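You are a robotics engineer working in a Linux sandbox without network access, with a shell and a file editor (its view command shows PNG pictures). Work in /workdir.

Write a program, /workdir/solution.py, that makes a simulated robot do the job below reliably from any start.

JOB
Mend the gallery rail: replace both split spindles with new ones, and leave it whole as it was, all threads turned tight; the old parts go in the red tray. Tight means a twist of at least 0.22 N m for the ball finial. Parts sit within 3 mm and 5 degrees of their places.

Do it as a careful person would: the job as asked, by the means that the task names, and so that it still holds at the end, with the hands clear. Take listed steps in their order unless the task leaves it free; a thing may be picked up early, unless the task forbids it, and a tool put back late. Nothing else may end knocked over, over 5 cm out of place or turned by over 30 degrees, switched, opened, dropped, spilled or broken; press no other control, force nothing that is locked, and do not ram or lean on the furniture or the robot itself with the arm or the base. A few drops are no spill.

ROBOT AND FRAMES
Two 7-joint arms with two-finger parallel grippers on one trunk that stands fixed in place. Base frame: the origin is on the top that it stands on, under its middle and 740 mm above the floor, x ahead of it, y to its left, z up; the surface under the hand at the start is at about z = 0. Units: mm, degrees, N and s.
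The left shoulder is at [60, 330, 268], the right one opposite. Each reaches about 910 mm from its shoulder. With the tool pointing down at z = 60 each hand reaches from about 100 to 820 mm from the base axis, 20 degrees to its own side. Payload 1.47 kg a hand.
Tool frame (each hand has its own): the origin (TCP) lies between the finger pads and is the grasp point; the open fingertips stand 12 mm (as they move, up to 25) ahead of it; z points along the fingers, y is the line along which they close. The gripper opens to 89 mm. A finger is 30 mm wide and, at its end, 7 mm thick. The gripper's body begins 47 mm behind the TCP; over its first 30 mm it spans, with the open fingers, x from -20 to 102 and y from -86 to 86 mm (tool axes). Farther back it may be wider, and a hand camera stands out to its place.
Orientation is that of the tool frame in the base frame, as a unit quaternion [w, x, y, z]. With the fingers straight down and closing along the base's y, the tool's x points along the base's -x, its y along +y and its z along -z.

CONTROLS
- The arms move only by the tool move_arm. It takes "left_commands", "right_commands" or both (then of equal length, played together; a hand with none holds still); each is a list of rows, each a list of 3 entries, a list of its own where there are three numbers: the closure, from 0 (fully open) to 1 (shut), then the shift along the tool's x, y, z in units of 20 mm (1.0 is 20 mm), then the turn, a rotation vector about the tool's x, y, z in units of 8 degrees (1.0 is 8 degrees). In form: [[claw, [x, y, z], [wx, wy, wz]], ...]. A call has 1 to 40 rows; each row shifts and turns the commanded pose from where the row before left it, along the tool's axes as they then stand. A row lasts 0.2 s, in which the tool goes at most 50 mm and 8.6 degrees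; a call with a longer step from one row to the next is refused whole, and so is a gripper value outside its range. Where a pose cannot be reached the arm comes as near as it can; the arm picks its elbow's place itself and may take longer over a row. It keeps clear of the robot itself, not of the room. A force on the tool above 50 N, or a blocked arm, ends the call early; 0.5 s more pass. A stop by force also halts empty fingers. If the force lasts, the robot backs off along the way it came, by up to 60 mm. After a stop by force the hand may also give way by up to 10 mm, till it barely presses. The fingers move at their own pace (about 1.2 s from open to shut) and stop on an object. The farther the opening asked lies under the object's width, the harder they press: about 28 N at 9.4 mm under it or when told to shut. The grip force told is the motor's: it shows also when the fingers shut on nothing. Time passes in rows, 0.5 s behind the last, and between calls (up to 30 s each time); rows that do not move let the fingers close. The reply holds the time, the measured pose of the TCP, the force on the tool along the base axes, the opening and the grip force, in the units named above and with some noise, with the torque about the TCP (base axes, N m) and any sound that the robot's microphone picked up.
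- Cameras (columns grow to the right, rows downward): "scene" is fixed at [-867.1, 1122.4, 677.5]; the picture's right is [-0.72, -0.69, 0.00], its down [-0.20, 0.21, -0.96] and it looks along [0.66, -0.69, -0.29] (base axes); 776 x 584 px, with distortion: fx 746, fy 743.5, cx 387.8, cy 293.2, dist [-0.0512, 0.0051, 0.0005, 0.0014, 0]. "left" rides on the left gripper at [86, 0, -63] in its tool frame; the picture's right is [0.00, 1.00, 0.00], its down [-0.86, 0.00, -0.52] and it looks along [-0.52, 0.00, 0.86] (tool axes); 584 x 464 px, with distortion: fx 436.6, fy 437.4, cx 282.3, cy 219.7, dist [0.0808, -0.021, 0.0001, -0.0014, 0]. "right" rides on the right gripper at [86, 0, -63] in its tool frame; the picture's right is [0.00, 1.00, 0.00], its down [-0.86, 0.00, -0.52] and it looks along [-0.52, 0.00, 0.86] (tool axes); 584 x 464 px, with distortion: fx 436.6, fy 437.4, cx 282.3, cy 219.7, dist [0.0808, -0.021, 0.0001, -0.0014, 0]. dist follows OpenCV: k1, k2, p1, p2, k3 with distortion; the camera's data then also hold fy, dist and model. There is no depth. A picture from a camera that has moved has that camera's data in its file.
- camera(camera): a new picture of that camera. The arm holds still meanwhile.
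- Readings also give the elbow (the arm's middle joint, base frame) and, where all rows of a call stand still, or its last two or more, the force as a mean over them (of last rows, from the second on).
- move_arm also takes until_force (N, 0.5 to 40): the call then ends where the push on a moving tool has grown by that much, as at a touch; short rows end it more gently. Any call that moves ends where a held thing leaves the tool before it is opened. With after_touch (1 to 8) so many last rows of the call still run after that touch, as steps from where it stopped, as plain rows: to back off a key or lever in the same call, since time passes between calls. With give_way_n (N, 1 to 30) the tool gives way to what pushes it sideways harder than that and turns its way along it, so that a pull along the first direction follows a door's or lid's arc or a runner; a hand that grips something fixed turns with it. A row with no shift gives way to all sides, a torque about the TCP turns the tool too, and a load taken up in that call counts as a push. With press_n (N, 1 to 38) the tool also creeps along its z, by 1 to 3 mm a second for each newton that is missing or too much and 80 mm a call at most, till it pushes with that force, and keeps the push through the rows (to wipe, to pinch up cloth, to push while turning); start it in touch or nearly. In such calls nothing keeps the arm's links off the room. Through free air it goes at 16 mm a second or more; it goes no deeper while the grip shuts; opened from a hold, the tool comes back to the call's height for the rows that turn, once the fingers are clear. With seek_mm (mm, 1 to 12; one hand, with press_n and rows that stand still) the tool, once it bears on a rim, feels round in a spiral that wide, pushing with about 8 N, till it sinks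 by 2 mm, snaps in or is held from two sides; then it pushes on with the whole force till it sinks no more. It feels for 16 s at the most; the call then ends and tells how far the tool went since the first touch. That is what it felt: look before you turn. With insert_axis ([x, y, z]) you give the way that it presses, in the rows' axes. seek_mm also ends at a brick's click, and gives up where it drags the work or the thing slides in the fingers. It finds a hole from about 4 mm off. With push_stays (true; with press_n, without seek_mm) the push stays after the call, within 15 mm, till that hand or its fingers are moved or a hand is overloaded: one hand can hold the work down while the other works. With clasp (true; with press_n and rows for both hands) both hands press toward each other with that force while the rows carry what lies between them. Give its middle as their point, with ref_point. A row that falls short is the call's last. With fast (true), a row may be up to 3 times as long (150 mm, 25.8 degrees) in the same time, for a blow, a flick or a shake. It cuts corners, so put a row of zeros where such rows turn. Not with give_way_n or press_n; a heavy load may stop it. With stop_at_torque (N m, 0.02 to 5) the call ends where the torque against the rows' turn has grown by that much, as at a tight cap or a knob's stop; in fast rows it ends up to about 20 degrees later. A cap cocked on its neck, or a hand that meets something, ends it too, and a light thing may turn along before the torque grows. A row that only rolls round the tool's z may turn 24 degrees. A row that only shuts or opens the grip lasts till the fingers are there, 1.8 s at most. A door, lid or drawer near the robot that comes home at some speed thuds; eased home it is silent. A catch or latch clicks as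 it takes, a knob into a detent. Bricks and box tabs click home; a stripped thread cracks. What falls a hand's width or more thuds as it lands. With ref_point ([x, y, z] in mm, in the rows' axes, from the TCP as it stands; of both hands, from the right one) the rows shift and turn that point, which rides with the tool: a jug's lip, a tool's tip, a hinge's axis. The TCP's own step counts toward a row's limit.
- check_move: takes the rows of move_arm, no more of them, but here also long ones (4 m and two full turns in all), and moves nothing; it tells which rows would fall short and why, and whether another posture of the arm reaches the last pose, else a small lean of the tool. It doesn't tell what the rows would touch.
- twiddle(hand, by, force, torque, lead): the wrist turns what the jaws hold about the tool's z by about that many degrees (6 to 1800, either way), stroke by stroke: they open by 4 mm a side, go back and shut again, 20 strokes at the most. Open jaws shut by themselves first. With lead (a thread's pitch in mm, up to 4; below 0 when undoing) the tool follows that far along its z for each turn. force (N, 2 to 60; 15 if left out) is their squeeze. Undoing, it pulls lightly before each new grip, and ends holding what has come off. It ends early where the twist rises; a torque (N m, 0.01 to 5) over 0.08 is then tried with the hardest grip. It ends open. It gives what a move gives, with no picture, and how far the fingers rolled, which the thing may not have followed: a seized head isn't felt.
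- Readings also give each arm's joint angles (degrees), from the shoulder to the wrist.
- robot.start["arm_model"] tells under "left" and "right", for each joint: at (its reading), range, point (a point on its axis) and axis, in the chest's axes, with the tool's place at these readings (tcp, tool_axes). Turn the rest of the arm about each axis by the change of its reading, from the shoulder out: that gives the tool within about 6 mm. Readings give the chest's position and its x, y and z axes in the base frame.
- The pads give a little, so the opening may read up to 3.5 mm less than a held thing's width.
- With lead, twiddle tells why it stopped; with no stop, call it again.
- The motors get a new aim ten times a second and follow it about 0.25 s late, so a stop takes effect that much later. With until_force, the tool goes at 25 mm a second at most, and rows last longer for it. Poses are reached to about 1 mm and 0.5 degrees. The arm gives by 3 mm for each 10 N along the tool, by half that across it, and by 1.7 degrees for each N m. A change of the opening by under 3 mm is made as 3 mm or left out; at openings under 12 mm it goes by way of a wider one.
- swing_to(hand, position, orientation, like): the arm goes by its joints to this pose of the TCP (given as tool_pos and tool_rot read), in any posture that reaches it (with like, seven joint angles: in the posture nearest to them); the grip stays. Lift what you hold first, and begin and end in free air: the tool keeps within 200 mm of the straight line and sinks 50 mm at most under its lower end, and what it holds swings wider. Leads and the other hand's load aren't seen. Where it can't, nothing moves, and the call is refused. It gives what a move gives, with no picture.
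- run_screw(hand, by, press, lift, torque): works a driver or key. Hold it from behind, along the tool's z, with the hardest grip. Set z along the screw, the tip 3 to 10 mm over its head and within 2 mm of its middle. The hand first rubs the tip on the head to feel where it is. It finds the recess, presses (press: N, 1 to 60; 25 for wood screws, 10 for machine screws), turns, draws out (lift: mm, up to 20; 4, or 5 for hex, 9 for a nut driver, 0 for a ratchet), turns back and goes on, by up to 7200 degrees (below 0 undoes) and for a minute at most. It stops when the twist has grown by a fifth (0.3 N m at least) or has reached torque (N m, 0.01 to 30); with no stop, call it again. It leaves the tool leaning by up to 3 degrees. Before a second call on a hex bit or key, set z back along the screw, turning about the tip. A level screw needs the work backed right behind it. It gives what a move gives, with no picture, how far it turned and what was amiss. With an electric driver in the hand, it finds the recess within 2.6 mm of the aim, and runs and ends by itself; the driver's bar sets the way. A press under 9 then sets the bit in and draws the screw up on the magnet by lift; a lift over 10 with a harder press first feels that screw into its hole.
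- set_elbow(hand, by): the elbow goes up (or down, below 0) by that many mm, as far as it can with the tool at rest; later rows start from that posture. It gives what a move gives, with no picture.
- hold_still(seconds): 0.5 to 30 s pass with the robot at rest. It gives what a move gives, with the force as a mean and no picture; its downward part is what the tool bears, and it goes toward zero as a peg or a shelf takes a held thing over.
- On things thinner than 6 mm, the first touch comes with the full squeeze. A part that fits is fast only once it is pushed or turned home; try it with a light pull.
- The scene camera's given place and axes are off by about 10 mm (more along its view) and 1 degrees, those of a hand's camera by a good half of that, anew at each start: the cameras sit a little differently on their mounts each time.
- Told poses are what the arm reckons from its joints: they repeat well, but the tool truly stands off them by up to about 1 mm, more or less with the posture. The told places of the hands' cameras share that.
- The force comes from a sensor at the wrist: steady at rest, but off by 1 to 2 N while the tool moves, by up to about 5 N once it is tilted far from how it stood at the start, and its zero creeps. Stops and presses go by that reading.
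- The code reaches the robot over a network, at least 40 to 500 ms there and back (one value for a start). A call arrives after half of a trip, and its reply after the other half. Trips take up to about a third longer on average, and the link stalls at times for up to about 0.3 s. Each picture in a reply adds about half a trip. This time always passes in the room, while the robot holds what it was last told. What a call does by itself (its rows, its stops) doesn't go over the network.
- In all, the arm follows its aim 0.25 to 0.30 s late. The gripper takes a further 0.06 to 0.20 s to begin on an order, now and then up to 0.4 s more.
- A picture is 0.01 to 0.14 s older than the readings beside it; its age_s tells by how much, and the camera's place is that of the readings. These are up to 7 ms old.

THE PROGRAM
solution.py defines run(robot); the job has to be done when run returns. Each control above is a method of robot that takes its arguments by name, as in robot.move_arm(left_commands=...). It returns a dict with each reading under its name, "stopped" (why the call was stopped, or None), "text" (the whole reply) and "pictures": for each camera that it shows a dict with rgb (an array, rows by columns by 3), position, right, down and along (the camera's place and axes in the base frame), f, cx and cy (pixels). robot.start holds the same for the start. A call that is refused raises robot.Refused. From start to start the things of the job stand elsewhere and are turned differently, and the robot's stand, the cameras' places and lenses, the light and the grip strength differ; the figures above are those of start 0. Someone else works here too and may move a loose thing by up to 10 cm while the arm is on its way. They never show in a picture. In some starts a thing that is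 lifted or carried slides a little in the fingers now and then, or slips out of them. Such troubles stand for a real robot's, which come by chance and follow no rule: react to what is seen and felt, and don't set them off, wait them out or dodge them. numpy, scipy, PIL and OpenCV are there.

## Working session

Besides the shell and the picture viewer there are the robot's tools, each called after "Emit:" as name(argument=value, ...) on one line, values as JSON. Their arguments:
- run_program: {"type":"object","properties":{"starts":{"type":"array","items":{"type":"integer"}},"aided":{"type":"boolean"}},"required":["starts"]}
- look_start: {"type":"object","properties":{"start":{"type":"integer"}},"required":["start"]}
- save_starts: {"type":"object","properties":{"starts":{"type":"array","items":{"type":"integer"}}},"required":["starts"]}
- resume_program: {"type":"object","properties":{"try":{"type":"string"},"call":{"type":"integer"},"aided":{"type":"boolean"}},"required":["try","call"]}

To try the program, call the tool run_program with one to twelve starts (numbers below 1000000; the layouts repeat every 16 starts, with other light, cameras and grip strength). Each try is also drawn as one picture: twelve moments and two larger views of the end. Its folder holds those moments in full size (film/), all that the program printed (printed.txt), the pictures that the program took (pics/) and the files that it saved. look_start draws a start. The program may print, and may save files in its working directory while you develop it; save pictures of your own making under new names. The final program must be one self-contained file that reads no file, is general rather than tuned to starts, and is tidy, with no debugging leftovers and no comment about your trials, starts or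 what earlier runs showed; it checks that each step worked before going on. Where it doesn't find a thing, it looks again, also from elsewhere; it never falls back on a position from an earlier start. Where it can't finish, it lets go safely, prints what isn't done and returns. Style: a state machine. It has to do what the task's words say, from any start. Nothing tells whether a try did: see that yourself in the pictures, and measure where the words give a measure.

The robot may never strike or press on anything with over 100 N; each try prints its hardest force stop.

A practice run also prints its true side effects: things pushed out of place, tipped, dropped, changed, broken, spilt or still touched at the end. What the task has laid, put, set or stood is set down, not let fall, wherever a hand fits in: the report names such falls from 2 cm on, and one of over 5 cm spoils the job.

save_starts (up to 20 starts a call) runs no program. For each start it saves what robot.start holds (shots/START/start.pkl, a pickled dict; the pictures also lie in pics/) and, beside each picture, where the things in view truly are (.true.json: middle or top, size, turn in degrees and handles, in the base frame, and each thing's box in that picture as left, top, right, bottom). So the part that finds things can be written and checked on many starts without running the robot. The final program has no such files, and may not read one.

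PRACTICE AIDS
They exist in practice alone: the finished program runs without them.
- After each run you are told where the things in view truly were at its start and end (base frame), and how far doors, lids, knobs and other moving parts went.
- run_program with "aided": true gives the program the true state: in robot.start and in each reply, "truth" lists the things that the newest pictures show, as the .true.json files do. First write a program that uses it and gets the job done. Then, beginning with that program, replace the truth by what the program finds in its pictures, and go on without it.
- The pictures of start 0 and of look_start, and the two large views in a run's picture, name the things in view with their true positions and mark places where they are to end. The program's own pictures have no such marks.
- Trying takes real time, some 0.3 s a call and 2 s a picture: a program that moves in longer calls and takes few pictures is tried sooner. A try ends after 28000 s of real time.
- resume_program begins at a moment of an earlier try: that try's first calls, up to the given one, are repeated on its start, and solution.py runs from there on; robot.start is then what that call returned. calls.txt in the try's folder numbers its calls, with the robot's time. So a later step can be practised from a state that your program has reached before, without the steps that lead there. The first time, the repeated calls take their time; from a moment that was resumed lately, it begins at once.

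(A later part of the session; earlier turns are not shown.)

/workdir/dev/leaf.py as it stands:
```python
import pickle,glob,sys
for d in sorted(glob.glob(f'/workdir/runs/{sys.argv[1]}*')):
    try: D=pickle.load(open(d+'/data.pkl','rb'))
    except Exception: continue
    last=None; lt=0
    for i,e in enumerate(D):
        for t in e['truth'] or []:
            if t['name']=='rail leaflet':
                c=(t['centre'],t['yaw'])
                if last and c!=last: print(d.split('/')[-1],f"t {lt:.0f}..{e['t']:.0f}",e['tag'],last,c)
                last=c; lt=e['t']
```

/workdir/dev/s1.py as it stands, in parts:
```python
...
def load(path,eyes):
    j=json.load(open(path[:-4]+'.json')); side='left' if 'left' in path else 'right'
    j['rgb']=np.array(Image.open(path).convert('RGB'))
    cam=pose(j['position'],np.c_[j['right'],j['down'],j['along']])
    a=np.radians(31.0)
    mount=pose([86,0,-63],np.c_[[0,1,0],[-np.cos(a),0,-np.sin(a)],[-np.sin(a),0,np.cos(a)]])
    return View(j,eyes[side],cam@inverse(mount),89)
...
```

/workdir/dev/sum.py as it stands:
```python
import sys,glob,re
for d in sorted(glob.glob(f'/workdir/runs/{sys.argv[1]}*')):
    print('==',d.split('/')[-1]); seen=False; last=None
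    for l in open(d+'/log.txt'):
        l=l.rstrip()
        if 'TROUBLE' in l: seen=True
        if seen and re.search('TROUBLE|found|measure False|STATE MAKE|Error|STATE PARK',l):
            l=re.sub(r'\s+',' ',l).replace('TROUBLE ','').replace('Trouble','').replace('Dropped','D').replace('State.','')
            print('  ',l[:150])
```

Emit:
run_program(starts=[16,17,8,11,12,13,14,15], aided=true)

```text
start 16: the program ran to its end; ended at 1254 s after 722 calls; force stops 0; side effects: none; picture: runs/026_start16/film.png
truly, at the start (base frame, mm): turned spindle middle [205.0, 140.0, 67.0], turned -90.0 degrees; turned spindle middle [205.0, 30.0, 67.0], turned -90.0 degrees; turned spindle middle [242.0, 247.0, 65.0], turned -90.0 degrees; turned spindle middle [205.0, -135.0, 67.0], turned -90.0 degrees; handrail middle [205.0, -25.0, 122.0], turned -90.0 degrees; ball finial middle [205.0, -25.0, 157.0], turned -90.0 degrees; split spindle middle [205.0, 85.0, 67.0], turned -90.0 degrees; split spindle middle [205.0, -80.0, 67.0], turned -90.0 degrees; rail leaflet middle [522.0, -345.0, 133.0], turned -79.0 degrees; red tray middle [275.0, -345.0, 20.0], turned -90.0 degrees; gallery rail base middle [205.0, -25.0, 72.0], turned -90.0 degrees
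truly, at the end (base frame, mm): turned spindle middle [205.0, 141.0, 67.0], turned -90.0 degrees; turned spindle middle [205.0, -80.0, 67.0], turned -91.0 degrees; turned spindle middle [205.0, 30.0, 67.0], turned -90.0 degrees; turned spindle middle [205.0, 86.0, 67.0], turned -90.0 degrees; turned spindle middle [205.0, -135.0, 67.0], turned -90.0 degrees; turned spindle middle [204.0, -190.0, 67.0], turned -90.0 degrees; handrail middle [205.0, -25.0, 122.0], turned -90.0 degrees; ball finial middle [205.0, -24.0, 157.0], turned -105.0 degrees; split spindle middle [280.0, -332.0, 15.0], turned 88.0 degrees; split spindle middle [286.0, -375.0, 15.0], turned 89.0 degrees; scrap tray top [275.0, -345.0, 4.0], turned -90.0 degrees; rail leaflet middle [522.0, -345.0, 133.0], turned -79.0 degrees; red tray middle [275.0, -345.0, 20.0], turned -90.0 degrees
truly, parts that move: near roller conveyor number twenty-seven roller turns from 0 (shut) to 360 (open) degrees: 0 at the start, 0 to 0 on the way, 0 at the end
PARK: (injected) finial at [485. 203.  81.]
LIFT: (injected) new at [242. 302. 124.]
SEAT_HANDRAIL: (injected) handrail at [414.  67. 187.]
MAKE_ROOM: the finial had to be raked into the open
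The rail is mended.

start 17: the program ran to its end; ended at 1635 s after 831 calls; force stops 0; side effects: none; picture: runs/026_start17/film.png
truly, at the start (base frame, mm): turned spindle middle [205.0, 140.0, 67.0], turned -90.0 degrees; turned spindle middle [242.0, 303.0, 65.0], turned -90.0 degrees; turned spindle middle [205.0, 30.0, 67.0], turned -90.0 degrees; turned spindle middle [242.0, 247.0, 65.0], turned -90.0 degrees; turned spindle middle [205.0, -135.0, 67.0], turned -90.0 degrees; turned spindle middle [205.0, -190.0, 67.0], turned -90.0 degrees; handrail middle [205.0, -25.0, 122.0], turned -90.0 degrees; ball finial middle [205.0, -25.0, 157.0], turned -90.0 degrees; split spindle middle [205.0, 85.0, 67.0], turned -90.0 degrees; split spindle middle [205.0, -80.0, 67.0], turned -90.0 degrees; scrap tray top [275.0, -345.0, 4.0], turned -90.0 degrees; rail leaflet middle [529.0, -299.0, 133.0], turned -94.0 degrees; red tray middle [275.0, -345.0, 20.0], turned -90.0 degrees; gallery rail base middle [205.0, -25.0, 72.0], turned -90.0 degrees
truly, at the end (base frame, mm): turned spindle middle [205.0, 140.0, 67.0], turned -90.0 degrees; turned spindle middle [205.0, -81.0, 67.0], turned -90.0 degrees; turned spindle middle [205.0, 30.0, 67.0], turned -90.0 degrees; turned spindle middle [205.0, 84.0, 67.0], turned -90.0 degrees; turned spindle middle [205.0, -136.0, 67.0], turned -90.0 degrees; turned spindle middle [204.0, -191.0, 67.0], turned -90.0 degrees; handrail middle [205.0, -26.0, 122.0], turned 90.0 degrees; ball finial middle [205.0, -25.0, 157.0], turned 35.0 degrees; split spindle middle [280.0, -314.0, 15.0], turned 90.0 degrees; split spindle middle [281.0, -362.0, 15.0], turned 87.0 degrees; scrap tray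 top [275.0, -345.0, 4.0], turned -90.0 degrees; red tray middle [275.0, -345.0, 20.0], turned -90.0 degrees; rail leaflet middle [529.0, -299.0, 133.0], turned -94.0 degrees
truly, parts that move: near roller conveyor number twenty-seven roller turns from 0 (shut) to 360 (open) degrees: 0 at the start, 0 to 0 on the way, 0 at the end
PARK: (injected) finial at [408. 140. 127.]
SEAT_SPINDLE: (injected) new at [204.  86.  92.]
SEAT_HANDRAIL: (injected) handrail at [329.  55. 185.]
GRASP: something is in the way of the finial
GRASP: something is in the way of the finial
GRASP: something is in the way of the finial
The rail is mended.

start 8: the program ran to its end; ended at 584 s after 241 calls; force stops 0; side effects: none; picture: runs/026_start8/film.png
truly, at the start (base frame, mm): turned spindle middle [205.0, 190.0, 67.0], turned -90.0 degrees; turned spindle middle [242.0, 353.0, 65.0], turned -90.0 degrees; turned spindle middle [205.0, 80.0, 67.0], turned -90.0 degrees; turned spindle middle [242.0, 297.0, 65.0], turned -90.0 degrees; turned spindle middle [205.0, -85.0, 67.0], turned -90.0 degrees; turned spindle middle [205.0, -140.0, 67.0], turned -90.0 degrees; handrail middle [205.0, 25.0, 122.0], turned -90.0 degrees; ball finial middle [205.0, 25.0, 157.0], turned -90.0 degrees; split spindle middle [205.0, 135.0, 67.0], turned -90.0 degrees; split spindle middle [205.0, -30.0, 67.0], turned -90.0 degrees; scrap tray top [275.0, -295.0, 4.0], turned -90.0 degrees; rail leaflet middle [528.0, -320.0, 133.0], turned -97.0 degrees; gallery rail base middle [205.0, 25.0, 72.0], turned -90.0 degrees; red tray middle [275.0, -295.0, 20.0], turned -90.0 degrees
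truly, at the end (base frame, mm): turned spindle middle [204.0, 190.0, 67.0], turned -90.0 degrees; turned spindle middle [242.0, 353.0, 65.0], turned -90.0 degrees; turned spindle middle [204.0, 80.0, 67.0], turned -89.0 degrees; turned spindle middle [204.0, -85.0, 67.0], turned -90.0 degrees; turned spindle middle [205.0, -140.0, 67.0], turned -90.0 degrees; handrail middle [204.0, 25.0, 122.0], turned -90.0 degrees; ball finial middle [213.0, 109.0, 42.0], turned 101.0 degrees; split spindle middle [204.0, 135.0, 67.0], turned -91.0 degrees; split spindle middle [204.0, -30.0, 67.0], turned -90.0 degrees; scrap tray top [275.0, -295.0, 4.0], turned -90.0 degrees; rail leaflet middle [528.0, -320.0, 133.0], turned -97.0 degrees; red tray middle [275.0, -295.0, 20.0], turned -90.0 degrees
truly, parts that move: near roller conveyor number twenty-seven roller turns from 0 (shut) to 360 (open) degrees: 0 at the start, 0 to 0 on the way, 0 at the end
PARK: (injected) finial at [311. 112. 189.]
MAKE_ROOM: the left hand cannot get at the finial
MAKE_ROOM: the left hand cannot get at the finial
MAKE_ROOM: the left hand cannot get at the finial
MAKE_ROOM: the left hand cannot get at the finial
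MAKE_ROOM: the left hand cannot get at the finial
MAKE_ROOM: the left hand cannot get at the finial
MAKE_ROOM: the left hand cannot get at the finial
MAKE_ROOM: the left hand cannot get at the finial
Not done: a split spindle is not in the tray; a sound spindle is missing from the rail; the finial is not on and tight

start 11: the program ran to its end; ended at 1471 s after 751 calls; force stops 0; side effects: none; picture: runs/026_start11/film.png
truly, at the start (base frame, mm): turned spindle middle [205.0, 240.0, 67.0], turned -90.0 degrees; turned spindle middle [242.0, 403.0, 65.0], turned -90.0 degrees; turned spindle middle [205.0, 130.0, 67.0], turned -90.0 degrees; turned spindle middle [242.0, 347.0, 65.0], turned -90.0 degrees; turned spindle middle [205.0, -35.0, 67.0], turned -90.0 degrees; turned spindle middle [205.0, -90.0, 67.0], turned -90.0 degrees; handrail middle [205.0, 75.0, 122.0], turned -90.0 degrees; ball finial middle [205.0, 75.0, 157.0], turned -90.0 degrees; split spindle middle [205.0, 185.0, 67.0], turned -90.0 degrees; split spindle middle [205.0, 20.0, 67.0], turned -90.0 degrees; scrap tray top [275.0, -245.0, 4.0], turned -90.0 degrees; gallery rail base middle [205.0, 75.0, 72.0], turned -90.0 degrees; red tray middle [275.0, -245.0, 20.0], turned -90.0 degrees
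truly, at the end (base frame, mm): turned spindle middle [205.0, 240.0, 67.0], turned -90.0 degrees; turned spindle middle [205.0, 20.0, 67.0], turned -90.0 degrees; turned spindle middle [205.0, 130.0, 67.0], turned -90.0 degrees; turned spindle middle [205.0, 185.0, 67.0], turned -136.0 degrees; turned spindle middle [205.0, -35.0, 67.0], turned -90.0 degrees; turned spindle middle [205.0, -90.0, 67.0], turned -90.0 degrees; handrail middle [205.0, 75.0, 122.0], turned 90.0 degrees; ball finial middle [205.0, 75.0, 157.0], turned -65.0 degrees; split spindle middle [277.0, -224.0, 15.0], turned 90.0 degrees; split spindle middle [277.0, -268.0, 15.0], turned -80.0 degrees; scrap tray top [274.0, -245.0, 4.0], turned -90.0 degrees; red tray middle [274.0, -245.0, 20.0], turned -90.0 degrees
truly, parts that move: near roller conveyor number twenty-seven roller turns from 0 (shut) to 360 (open) degrees: 0 at the start, 0 to 0 on the way, 0 at the end
PARK: (injected) handrail at [312.  98. 186.]
DISCARD: (injected) split at [283.  19. 250.]
SEAT_SPINDLE: (injected) new at [280. 184. 132.]
GRASP: something is in the way of the spindle
MAKE_ROOM: the spindle had to be raked into the open
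GRASP: the finial is not where it was
The rail is mended.

start 12: the program ran to its end; ended at 1489 s after 659 calls; force stops 0; side effects: none; picture: runs/026_start12/film.png
truly, at the start (base frame, mm): turned spindle middle [205.0, 240.0, 67.0], turned -90.0 degrees; turned spindle middle [242.0, 403.0, 65.0], turned -90.0 degrees; turned spindle middle [205.0, 130.0, 67.0], turned -90.0 degrees; turned spindle middle [242.0, 347.0, 65.0], turned -90.0 degrees; turned spindle middle [205.0, -35.0, 67.0], turned -90.0 degrees; turned spindle middle [205.0, -90.0, 67.0], turned -90.0 degrees; handrail middle [205.0, 75.0, 122.0], turned -90.0 degrees; ball finial middle [205.0, 75.0, 157.0], turned -90.0 degrees; split spindle middle [205.0, 185.0, 67.0], turned -90.0 degrees; split spindle middle [205.0, 20.0, 67.0], turned -90.0 degrees; scrap tray top [275.0, -245.0, 4.0], turned -90.0 degrees; rail leaflet middle [606.0, -100.0, 133.0], turned -94.0 degrees; gallery rail base middle [205.0, 75.0, 72.0], turned -90.0 degrees; red tray middle [275.0, -245.0, 20.0], turned -90.0 degrees
truly, at the end (base frame, mm): turned spindle middle [205.0, 241.0, 67.0], turned -90.0 degrees; turned spindle middle [204.0, 21.0, 67.0], turned -90.0 degrees; turned spindle middle [205.0, 130.0, 67.0], turned -90.0 degrees; turned spindle middle [205.0, 185.0, 67.0], turned -90.0 degrees; turned spindle middle [205.0, -34.0, 67.0], turned -90.0 degrees; turned spindle middle [205.0, -89.0, 67.0], turned -90.0 degrees; handrail middle [204.0, 75.0, 122.0], turned -90.0 degrees; ball finial middle [205.0, 75.0, 157.0], turned 26.0 degrees; split spindle middle [273.0, -220.0, 15.0], turned 99.0 degrees; split spindle middle [281.0, -283.0, 15.0],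 turned 85.0 degrees; scrap tray top [275.0, -245.0, 4.0], turned -90.0 degrees; red tray middle [275.0, -245.0, 20.0], turned -90.0 degrees
truly, parts that move: near roller conveyor number twenty-seven roller turns from 0 (shut) to 360 (open) degrees: 0 at the start, 0 to 0 on the way, 0 at the end
PARK: (injected) finial at [314. 166. 190.]
LIFT: (injected) split at [282. 187. 136.]
LIFT: (injected) handrail at [393. 116.  55.]
The rail is mended.

start 13: the program ran to its end; ended at 1701 s after 963 calls; force stops 0; side effects: none; picture: runs/026_start13/film.png
truly, at the start (base frame, mm): turned spindle middle [205.0, 240.0, 67.0], turned -90.0 degrees; turned spindle middle [242.0, 403.0, 65.0], turned -90.0 degrees; turned spindle middle [205.0, 130.0, 67.0], turned -90.0 degrees; turned spindle middle [242.0, 347.0, 65.0], turned -90.0 degrees; turned spindle middle [205.0, -35.0, 67.0], turned -90.0 degrees; turned spindle middle [205.0, -90.0, 67.0], turned -90.0 degrees; handrail middle [205.0, 75.0, 122.0], turned -90.0 degrees; ball finial middle [205.0, 75.0, 157.0], turned -90.0 degrees; split spindle middle [205.0, 185.0, 67.0], turned -90.0 degrees; split spindle middle [205.0, 20.0, 67.0], turned -90.0 degrees; scrap tray top [275.0, -245.0, 4.0], turned -90.0 degrees; rail leaflet middle [578.0, -108.0, 133.0], turned -93.0 degrees; gallery rail base middle [205.0, 75.0, 72.0], turned -90.0 degrees; red tray middle [275.0, -245.0, 20.0], turned -90.0 degrees
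truly, at the end (base frame, mm): turned spindle middle [204.0, 240.0, 67.0], turned -90.0 degrees; turned spindle middle [205.0, 21.0, 67.0], turned 166.0 degrees; turned spindle middle [205.0, 130.0, 67.0], turned -90.0 degrees; turned spindle middle [205.0, 185.0, 67.0], turned 164.0 degrees; turned spindle middle [205.0, -34.0, 67.0], turned -90.0 degrees; turned spindle middle [205.0, -90.0, 67.0], turned -90.0 degrees; handrail middle [205.0, 75.0, 122.0], turned -90.0 degrees; ball finial middle [205.0, 75.0, 157.0], turned -106.0 degrees; split spindle middle [279.0, -221.0, 15.0], turned -90.0 degrees; split spindle middle [281.0, -266.0, 15.0], turned -91.0 degrees; scrap tray top [275.0, -245.0, 4.0], turned -90.0 degrees; red tray middle [275.0, -245.0, 20.0], turned -90.0 degrees
truly, parts that move: near roller conveyor number twenty-seven roller turns from 0 (shut) to 360 (open) degrees: 0 at the start, 0 to 0 on the way, 0 at the end
PARK: (injected) handrail at [291. 138. 186.]
DISCARD: (injected) split at [280.  21. 250.]
DISCARD: (injected) split at [293.  14. 211.]
SEAT_SPINDLE: (injected) new at [274. 212. 130.]
SEAT_SPINDLE: (injected) new at [282.  20. 131.]
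SEAT_HANDRAIL: (injected) handrail at [208.  75. 172.]
LIFT: the handrail slipped out of the left hand
The rail is mended.

start 14: the program ran to its end; ended at 1345 s after 705 calls; force stops 0; side effects: none; picture: runs/026_start14/film.png
truly, at the start (base frame, mm): turned spindle middle [205.0, 240.0, 67.0], turned -90.0 degrees; turned spindle middle [242.0, 403.0, 65.0], turned -90.0 degrees; turned spindle middle [205.0, 130.0, 67.0], turned -90.0 degrees; turned spindle middle [242.0, 347.0, 65.0], turned -90.0 degrees; turned spindle middle [205.0, -35.0, 67.0], turned -90.0 degrees; turned spindle middle [205.0, -90.0, 67.0], turned -90.0 degrees; handrail middle [205.0, 75.0, 122.0], turned -90.0 degrees; ball finial middle [205.0, 75.0, 157.0], turned -90.0 degrees; split spindle middle [205.0, 185.0, 67.0], turned -90.0 degrees; split spindle middle [205.0, 20.0, 67.0], turned -90.0 degrees; scrap tray top [275.0, -245.0, 4.0], turned -90.0 degrees; rail leaflet middle [524.0, -206.0, 133.0], turned -89.0 degrees; gallery rail base middle [205.0, 75.0, 72.0], turned -90.0 degrees; red tray middle [275.0, -245.0, 20.0], turned -90.0 degrees
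truly, at the end (base frame, mm): turned spindle middle [204.0, 240.0, 67.0], turned -90.0 degrees; turned spindle middle [205.0, 21.0, 67.0], turned -90.0 degrees; turned spindle middle [205.0, 131.0, 67.0], turned -90.0 degrees; turned spindle middle [204.0, 185.0, 67.0], turned -90.0 degrees; turned spindle middle [205.0, -34.0, 67.0], turned -90.0 degrees; turned spindle middle [206.0, -90.0, 67.0], turned -90.0 degrees; handrail middle [205.0, 75.0, 122.0], turned -90.0 degrees; ball finial middle [205.0, 75.0, 157.0], turned -55.0 degrees; split spindle middle [269.0, -224.0, 15.0], turned -91.0 degrees; split spindle middle [276.0, -265.0, 15.0], turned -83.0 degrees; scrap tray top [274.0, -245.0, 4.0], turned -90.0 degrees; red tray middle [274.0, -245.0, 20.0], turned -90.0 degrees; rail leaflet middle [524.0, -206.0, 133.0], turned -89.0 degrees
truly, parts that move: near roller conveyor number twenty-seven roller turns from 0 (shut) to 360 (open) degrees: 0 at the start, 0 to 0 on the way, 0 at the end
PARK: (injected) handrail at [373. 126.  56.]
DISCARD: (injected) split at [284.  -6. 255.]
MAKE_ROOM: the spindle had to be raked into the open
DISCARD: (injected) split at [299. -75. 170.]
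The rail is mended.

start 15: the program ran to its end; ended at 1272 s after 763 calls; force stops 0; side effects: none; picture: runs/026_start15/film.png
truly, at the start (base frame, mm): turned spindle middle [205.0, 240.0, 67.0], turned -90.0 degrees; turned spindle middle [242.0, 403.0, 65.0], turned -90.0 degrees; turned spindle middle [205.0, 130.0, 67.0], turned -90.0 degrees; turned spindle middle [242.0, 347.0, 65.0], turned -90.0 degrees; turned spindle middle [205.0, -35.0, 67.0], turned -90.0 degrees; turned spindle middle [205.0, -90.0, 67.0], turned -90.0 degrees; handrail middle [205.0, 75.0, 122.0], turned -90.0 degrees; ball finial middle [205.0, 75.0, 157.0], turned -90.0 degrees; split spindle middle [205.0, 185.0, 67.0], turned -90.0 degrees; split spindle middle [205.0, 20.0, 67.0], turned -90.0 degrees; scrap tray top [275.0, -245.0, 4.0], turned -90.0 degrees; rail leaflet middle [548.0, -166.0, 133.0], turned -75.0 degrees
truly, at the end (base frame, mm): turned spindle middle [205.0, 241.0, 67.0], turned -90.0 degrees; turned spindle middle [205.0, 21.0, 67.0], turned -101.0 degrees; turned spindle middle [205.0, 130.0, 67.0], turned -90.0 degrees; turned spindle middle [205.0, 185.0, 67.0], turned -77.0 degrees; turned spindle middle [205.0, -35.0, 67.0], turned -90.0 degrees; turned spindle middle [205.0, -90.0, 67.0], turned -90.0 degrees; handrail middle [204.0, 75.0, 122.0], turned -90.0 degrees; ball finial middle [205.0, 75.0, 157.0], turned -13.0 degrees; split spindle middle [273.0, -223.0, 15.0], turned 88.0 degrees; split spindle middle [278.0, -275.0, 15.0], turned 90.0 degrees; scrap tray top [275.0, -245.0, 4.0], turned -90.0 degrees; red tray middle [275.0, -245.0, 20.0], turned -90.0 degrees
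truly, parts that move: near roller conveyor number twenty-seven roller turns from 0 (shut) to 360 (open) degrees: 0 at the start, 0 to 0 on the way, 0 at the end
PARK: (injected) handrail at [385. 237. 107.]
LIFT: the spindle slipped out of the right hand
SEAT_SPINDLE: (injected) new at [242. 402. 207.]
SEAT_HANDRAIL: (injected) handrail at [310. 170. 186.]
START_FINIAL: (injected) finial at [295. 148. 189.]
The rail is mended.
```

```bash
cd /workdir; c() { sed 's/ \+/ /g' | cut -c1-$1; }; echo 11; grep -h "ball f\|finial is not\|measure False\|found.*finial" runs/026_start11/log.txt | grep -o "^\[[0-9]*\]\|ball f[^t]*t[0-9]*\|measure False.*\|found.*" | tr '\n' ' ' | c 900; echo; echo 17; grep -h -B3 "in the way" runs/026_start17/log.txt | grep "measure\|stopped" | c 110;  python dev/sum.py 026_start16 026_start17 | c 130; grep -h -B3 "in the way" runs/026_start11/log.txt | grep "measure\|stopped" | c 110; grep -c TURN_OVER runs/026*/log.txt | tr '\n' ' '; for s in 16 17 11 12 13 14 15; do grep -h "measure True handrail" runs/026_start$s/log.txt | grep -v "122\.\|121\.\|123\.\|120\." | head -1 | c 70; done; python dev/leaf.py 026
```

```text
11
[223] ball f[205, 75, 160] y59 t0 [287] ball f[204, 75, 163] y59 t0 [349] ball f[204, 74, 170] y59 t2 [351] ball f[204, 74, 196] y59 t2 [354] ball f[311, 162, 186] y9 t2 [357] ball f[523, 336, 54] y-91 t1 [358] ball f[525, 333, 55] y-91 t1 [361] ball f[525, 334, 37] y-91 t1 [363] ball f[525, 334, 25] y-91 t1 [926] ball f[525, 334, 25] y-91 t0 [1164] ball f[482, 370, 25] y-92 t0 [1164] ball f[461, 388, 25] y-92 t0 [1164] measure False finial/new mid=[524.6 333.9 24.5] lean=0.0 ERR=[ 63.6 -54.1 -0.5] t0 cover 0.27 [1164] [1231] found [462. 386. 24.] ['finial/new mid=[460.9 387.5 25.2] lean=0.2 ERR=[-0.1 -0.5 0.2] t0'] [1266] ball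 f[461, 387, 51] y-101 t0 [1268] ball f[461, 387, 186] y-101 t0 [1272] ball f[203, 75, 185] y-47 t0 [1273] ball f[204, 74, 187] y-46 t0 [1276] ball f[204, 75, 173] y-46 t0 [1279] ball f[204, 75, 165] y-46 t0 [1356] ball f[206, 76, 160] y157 t0 [1424] ball f[205, 75

17
[1247] move l [278.4 109.2 49.2] yaw -0 pitch 0 F [-0.6 0.4 2.6] o 53.3 q4,7 161.0 37.0 {'until_force': 8} sto
[1286] move l [279.5 111.6 49.5] yaw -15 pitch 0 F [-0.3 0.8 1.8] o 43.2 q4,7 161.0 24.0 {'until_force': 8} st
[1326] move l [279.6 109.1 49.4] yaw 14 pitch 0 F [-0.7 0.4 1. ] o 53.3 q4,7 161.0 54.0 {'until_force': 8} sto
== 026_start16
 [339] D('(injected) finial at [485. 203. 81.]')
 [395] found [348. 296. 24.] ['finial/new mid=[347.1 294.3 16.4] lean=87.5 ERR=[ 0.1 -0.7 0.4] t87']
 [430] STATE PARK ('handrail', 'dark') PARK
 [661] D('(injected) new at [242. 302. 124.]')
 [721] found [240. 302. 56.] ['spindle/new mid=[241.9 302.1 64.6] lean=0.1 ERR=[-0.1 -0.9 -0.4] t0']
 [795] D('(injected) handrail at [414. 67. 187.]')
 [851] found [408. 20. 32.] ['handrail/dark mid=[404.3 66.2 9.9] lean=0.1 ERR=[-0.7 -0.8 -0.1] t0']
 [902] STATE MAKE_ROOM ('finial', 'new') START_FINIAL
 [922] D('the finial had to be raked into the open')
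 [977] found [378. 296. 24.] ['finial/new mid=[375.6 293.4 16.2] lean=86.5 ERR=[-0.4 -0.6 0.2] t87']
 [1008] STATE PARK ('finial', 'new') START_FINIAL
[897] move l [277.5 188.5 37.4] yaw 94 pitch 27 F [0.4 0.5 0.6] o 38.4 q4,7 164.0 66.0 {'until_force': 8} stop
runs/026_start11/log.txt:0 runs/026_start12/log.txt:0 runs/026_start13/log.txt:0 runs/026_start14/log.txt:0 runs/026_start15/log.txt:0 runs/026_start16/log.txt:0 runs/026_start17/log.txt:1 runs/026_start8/log.txt:0 [441] measure True handrail/dark mid=[414.1 67.7 10.5] lean=0.0 ERR=[ 
[497] measure True handrail/dark mid=[452.9 135.6 10.3] lean=0.0 ERR=[
[842] measure True handrail/dark mid=[304.3 98.7 10.6] lean=0.0 ERR=[-
[523] measure True handrail/dark mid=[393.3 116.2 10.4] lean=0.0 ERR=[
[1214] measure True handrail/dark mid=[363.5 102.4 10.9] lean=0.0 ERR=
[1084] measure True handrail/dark mid=[374.4 125.5 11.8] lean=0.0 ERR=
[854] measure True handrail/dark mid=[374.2 227.3 10.3] lean=0.0 ERR=[
```

```bash
cd /workdir && python - <<'EOF'
import pickle
D=pickle.load(open('/workdir/runs/026_start17/data.pkl','rb'))
print([(i,round(d['t'])) for i,d in enumerate(D) if d['tag']=='GRASP' and 1230<d['t']<1400])
EOF
awk -F'[][]' '$2>=1238 && $2<=1248 || $2>=1355 && $2<=1372' runs/026_start17/log.txt | grep -v "look" | sed 's/ \+/ /g' | cut -c1-120 | head -22; ls runs/026_start17/film | tr '\n' ' '
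```

```text
[(145, 1238), (146, 1240), (149, 1276), (150, 1279), (153, 1316), (154, 1320), (157, 1357), (158, 1361), (159, 1370)]
[1238] move l [270. 110.2 154.6] yaw -0 pitch -16 F [-0.5 0.4 0.3] o 53.3 q4,7 165.0 43.0 
[1239] move l [272.9 110.2 127.4] yaw -0 pitch -10 F [-0.5 0. 0.1] o 53.3 q4,7 164.0 40.0 
[1240] move l [277.3 109.5 87.1] yaw -0 pitch -0 F [-0.2 0.1 0. ] o 53.3 q4,7 160.0 35.0 
[1240] measure True finial/new mid=[278.1 109.8 24.8] lean=0.0 ERR=[-0.9 -0.2 -0.2] t0 cover 1.00
[1243] move l [277. 109.5 87. ] yaw -0 pitch -1 F [-0.4 0.2 -0.1] o 53.3 q4,7 160.0 35.0 
[1244] move l [277.5 109.5 71.6] yaw -0 pitch 0 F [-0.3 0. 0.1] o 53.3 q4,7 160.0 36.0 {'until_force': 8} 
[1247] move l [278.4 109.2 49.2] yaw -0 pitch 0 F [-0.6 0.4 2.6] o 53.3 q4,7 161.0 37.0 {'until_force': 8} stopped in ro
[1247] TROUBLE Trouble('something is in the way of the finial')
[1247] STATE BACK_OFF ('finial', 'new') State.START_FINIAL
[1248] move l [278.2 109.2 49.4] yaw -0 pitch 0 F [-0.3 0.7 1.4] o 53.3 q4,7 161.0 37.0 
[1357] move l [295.5 119.5 159.6] yaw -150 pitch -16 F [-0.7 0.1 -0.1] o 53.3 q4,7 148.0 -127.0 
[1360] move l [320.7 132.6 97.1] yaw -150 pitch -45 F [-0.3 0. -0.1] o 53.3 q4,7 134.0 -154.0 
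[1361] move l [334.3 141.9 59.8] yaw -150 pitch -62 F [ 0.1 0. -0.2] o 53.3 q4,7 120.0 -164.0 
[1361] measure True finial/new mid=[278.8 110.2 25.1] lean=0.0 ERR=[-0.2 0.2 0.1] t0 cover 0.99
[1364] move l [334.4 141.9 59.9] yaw -150 pitch -62 F [-0.1 -0.1 0. ] o 53.3 q4,7 120.0 -164.0 
[1365] move l [323.9 136.1 52.8] yaw -150 pitch -62 F [ 0. 0.1 -0.1] o 53.3 q4,7 122.0 -164.0 {'until_force': 8} 
[1368] move l [288.7 115.7 31. ] yaw -150 pitch -62 F [0.1 0. 0. ] o 53.3 q4,7 128.0 -166.0 {'until_force': 8} 
[1370] move l [289. 115.9 31.1] yaw -150 pitch -62 F [0.1 0.1 0.2] o 32.8 q4,7 128.0 -166.0 
[1370] gauge 0.75 [-22.2 0.3 25.1] angle -62.7
[1370] STATE LIFT ('finial', 'new') State.START_FINIAL
00_0s.png 01_40s.png 02_78s.png 03_111s.png 04_158s.png 05_400s.png 06_555s.png 07_759s.png 08_1041s.png 09_1218s.png 10_1423s.png 11_1635s.png 
```

```bash
cd /workdir && ls dev && wc -l dev/p_*.py && cat dev/build.sh && cat dev/p_geom.py dev/p_parts.py
```

```text
a1.py
a2.py
build.sh
cam0.py
dump.py
e1.py
e2.py
e3.py
e4.py
e5.py
ed.py
final.py
flip.py
g1.py
g10.py
g11.py
g2.py
g3.py
g4.py
g5.py
g6.py
g7.py
g8.py
g9.py
good_021.py
h.py
h2.py
inj.py
kin.py
leaf.py
lib0.py
mont.py
mounts.pkl
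overlay.py
p_arm.py
p_bench.py
p_find.py
p_geom.py
p_head.py
p_job.py
p_parts.py
p_vision.py
s1.py
s2.py
sum.py
t1.py
t2.py
t3.py
t4.py
t5.py
t6.py
t7.py
t8.py
t9.py
x1.py
x2.py
  203 dev/p_arm.py
  126 dev/p_bench.py
  112 dev/p_find.py
   80 dev/p_geom.py
    0 dev/p_head.py
  652 dev/p_job.py
   71 dev/p_parts.py
  192 dev/p_vision.py
 1436 total
cd /workdir/dev; touch p_head.py; cat p_head.py p_geom.py p_parts.py p_vision.py p_find.py p_arm.py p_bench.py p_job.py > final.py
if [ "$1" = final ]; then cp final.py ../solution.py; else cat final.py overlay.py $1 > ../solution.py; fi
python -m py_compile ../solution.py && wc -l final.py; rm -rf ../__pycache__
from collections import Counter
from contextlib import suppress
from enum import Enum
from itertools import islice, product

import cv2
import numpy as np
from scipy import ndimage
from scipy.spatial.distance import cdist
from scipy.spatial.transform import Rotation

X, Y, Z = np.eye(3)


# ---------------------------------------------------------------- geometry

def pose(place=(0, 0, 0), axes=np.eye(3)):
    """A rigid transform as a 4 x 4 matrix."""
    matrix = np.eye(4)
    matrix[:3, :3], matrix[:3, 3] = axes, place
    return matrix


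def turn(vector):
    """The rotation matrix of a rotation vector in degrees."""
    return Rotation.from_rotvec(vector, degrees=True).as_matrix()


def turn_vector(axes):
    return Rotation.from_matrix(axes).as_rotvec(degrees=True)


def nudge(six):
    """The transform of three shifts (mm) and three turns (degrees)."""
    return pose(six[:3], turn(six[3:]))


def apply(matrix, points):
    return np.asarray(points, float) @ matrix[:3, :3].T + matrix[:3, 3]


def heading(vector):
    return np.degrees(np.arctan2(vector[1], vector[0]))


def wrap(angle, middle=0, period=360):
    """The like angle that lies nearest to `middle`."""
    return middle + (angle - middle + period / 2) % period - period / 2


def lean(axes):
    """The angle between a frame's z and the vertical."""
    return np.degrees(np.arccos(np.clip(axes[2, 2], -1, 1)))


def axes_along(axis, first=X):
    """Axes with z along `axis` and x as near to `first` as it can be."""
    return Rotation.align_vectors([axis, first], [Z, X], [np.inf, 1])[0].as_matrix()


def grid(*ticks):
    return np.stack(np.meshgrid(*ticks, indexing='ij'), axis=-1).astype(float)


inverse = np.linalg.inv
length = np.linalg.norm


def lathe(profile, sides=32):
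    """A turned solid as convex pieces, from its (height, radius) profile."""
    angle = np.linspace(0, 2 * np.pi, sides, endpoint=False)
    rings = [np.c_[r * np.cos(angle), r * np.sin(angle), np.full(sides, z)] for z, r in profile]
    return [np.vstack(pair) for pair in zip(rings, rings[1:])]


def bar(section, half_length, pieces=1):
    """A bar along y as convex pieces, from its (height, half width) section."""
    cuts = np.linspace(-half_length, half_length, pieces + 1)
    return [np.array([(side * half, y, z) for z, half in section for side in (-1, 1) for y in ends])
            for ends in zip(cuts, cuts[1:])]


# ---------------------------------------------------------------- the parts

# Turned parts as (height, radius). A spindle starts at the tip of its lower tenon, the finial at its foot.
SPINDLE = [(0, 2.6), (3, 4.4), (12, 4.4), (12, 10.5), (20.5, 10.6), (22.7, 7.1), (26.3, 9.5), (27.5, 6.3), (35.3, 10.3),
           (39.6, 11.7), (43, 11.8), (48.5, 11), (56, 8.9), (67, 6.9), (77.2, 5.7), (80.6, 8.9), (83, 6.6), (86, 9.4),
           (102, 9.4), (102, 4.5), (110.3, 4.5), (113.2, 2.7)]
FINIAL = [(0, 15.2), (4.9, 15.6), (8, 11.4), (12, 10.1), (16, 11.7), (20.3, 15.3), (24.6, 16.9), (28.7, 17.5), (33.1, 17),
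          (37.7, 15.4), (41.2, 12.8), (44.5, 8.5), (45.5, 3.1), (48, 3), (50.3, 2.3)]
SHAPES = {
    'spindle': lathe(SPINDLE),
    'finial': lathe(FINIAL),
    'handrail': bar([(0, 18.7), (3.5, 20.1), (11.1, 20.4), (16.5, 19.4), (20, 16.2)], 190, 12),
    'base': bar([(15, 28.9), (21.7, 28)], 194.8, 12),
    'fence': bar([(1, 45), (13, 45)], 212),
    'post': bar([(0, 16.5), (92, 16.5)], 16.5) + bar([(0, 19), (14, 19)], 19) + bar([(78, 19), (83, 19)], 19)
    + lathe([(92, 4), (123, 4)]),
    'tray': bar([(0, 64), (40, 64)], 94),
}
SLOTS = (-165, -110, -55, 55, 110, 165)
BASE_TOP = 22
SEATS = {'spindle': 10, 'handrail': 112, 'finial': 132}
WIDTHS = {'spindle': 18.5, 'finial': 33.5, 'handrail': 39}
# A tint is log(red / green), log(green / blue) against the grey table; each runs from its sheen to its full colour.
TINTS = {'grey': [(-0.01, -0.01), (0.01, 0.01)], 'split': [(0.09, 0.18), (0.13, 0.23)], 'pale': [(0.17, 0.26), (0.23, 0.36)],
         'dark': [(0.17, 0.10), (0.32, 0.30)], 'new': [(0.36, 0.25), (0.48, 0.43)], 'red': [(0.5, 0.07), (1.2, 0.3)]}


class Part:
    def __init__(self, shape, tint, where):
        self.shape, self.tint, self.pose = shape, tint, where

    @property
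    def place(self):
        return self.pose[:3, 3]

    @property
    def corners(self):
        return np.vstack(SHAPES[self.shape])

    @property
    def middle(self):
        return apply(self.pose, (self.corners.min(axis=0) + self.corners.max(axis=0)) / 2)

    @property
    def lowest(self):
        return apply(self.pose, self.corners)[:, 2].min()

    @property
    def showing(self):
        """The pieces that make its outline: a standing spindle hides its lower tenon."""
        return SHAPES[self.shape][3 * (self.shape == 'spindle' and lean(self.pose) < 30):]

    def width(self, tool):
        """How wide it is between the fingers of a tool that grips it."""
        edgewise = self.shape == 'handrail' and abs(tool[:3, 1] @ self.pose[:3, 2]) > 0.7
        return 20 if edgewise else WIDTHS[self.shape]

    def level_out(self):
        """Makes the pose level if it is so as nearly as pictures can tell. Returns whether it is level."""
        across, along, up = self.pose[2, :3]
        if np.hypot(across, along) > (0.044 if self.shape == 'spindle' else 0.2) or (self.shape == 'handrail' and abs(along) > 0.02):
            return False
        self.pose = pose(self.place, axes_along(up * Z, self.pose[:3, 0]))
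        return True


def fingertips(opening):
    """How far the fingertips stand ahead of the TCP: they move on an arc."""
    return 25 - 13 * (opening / 89) ** 3
```

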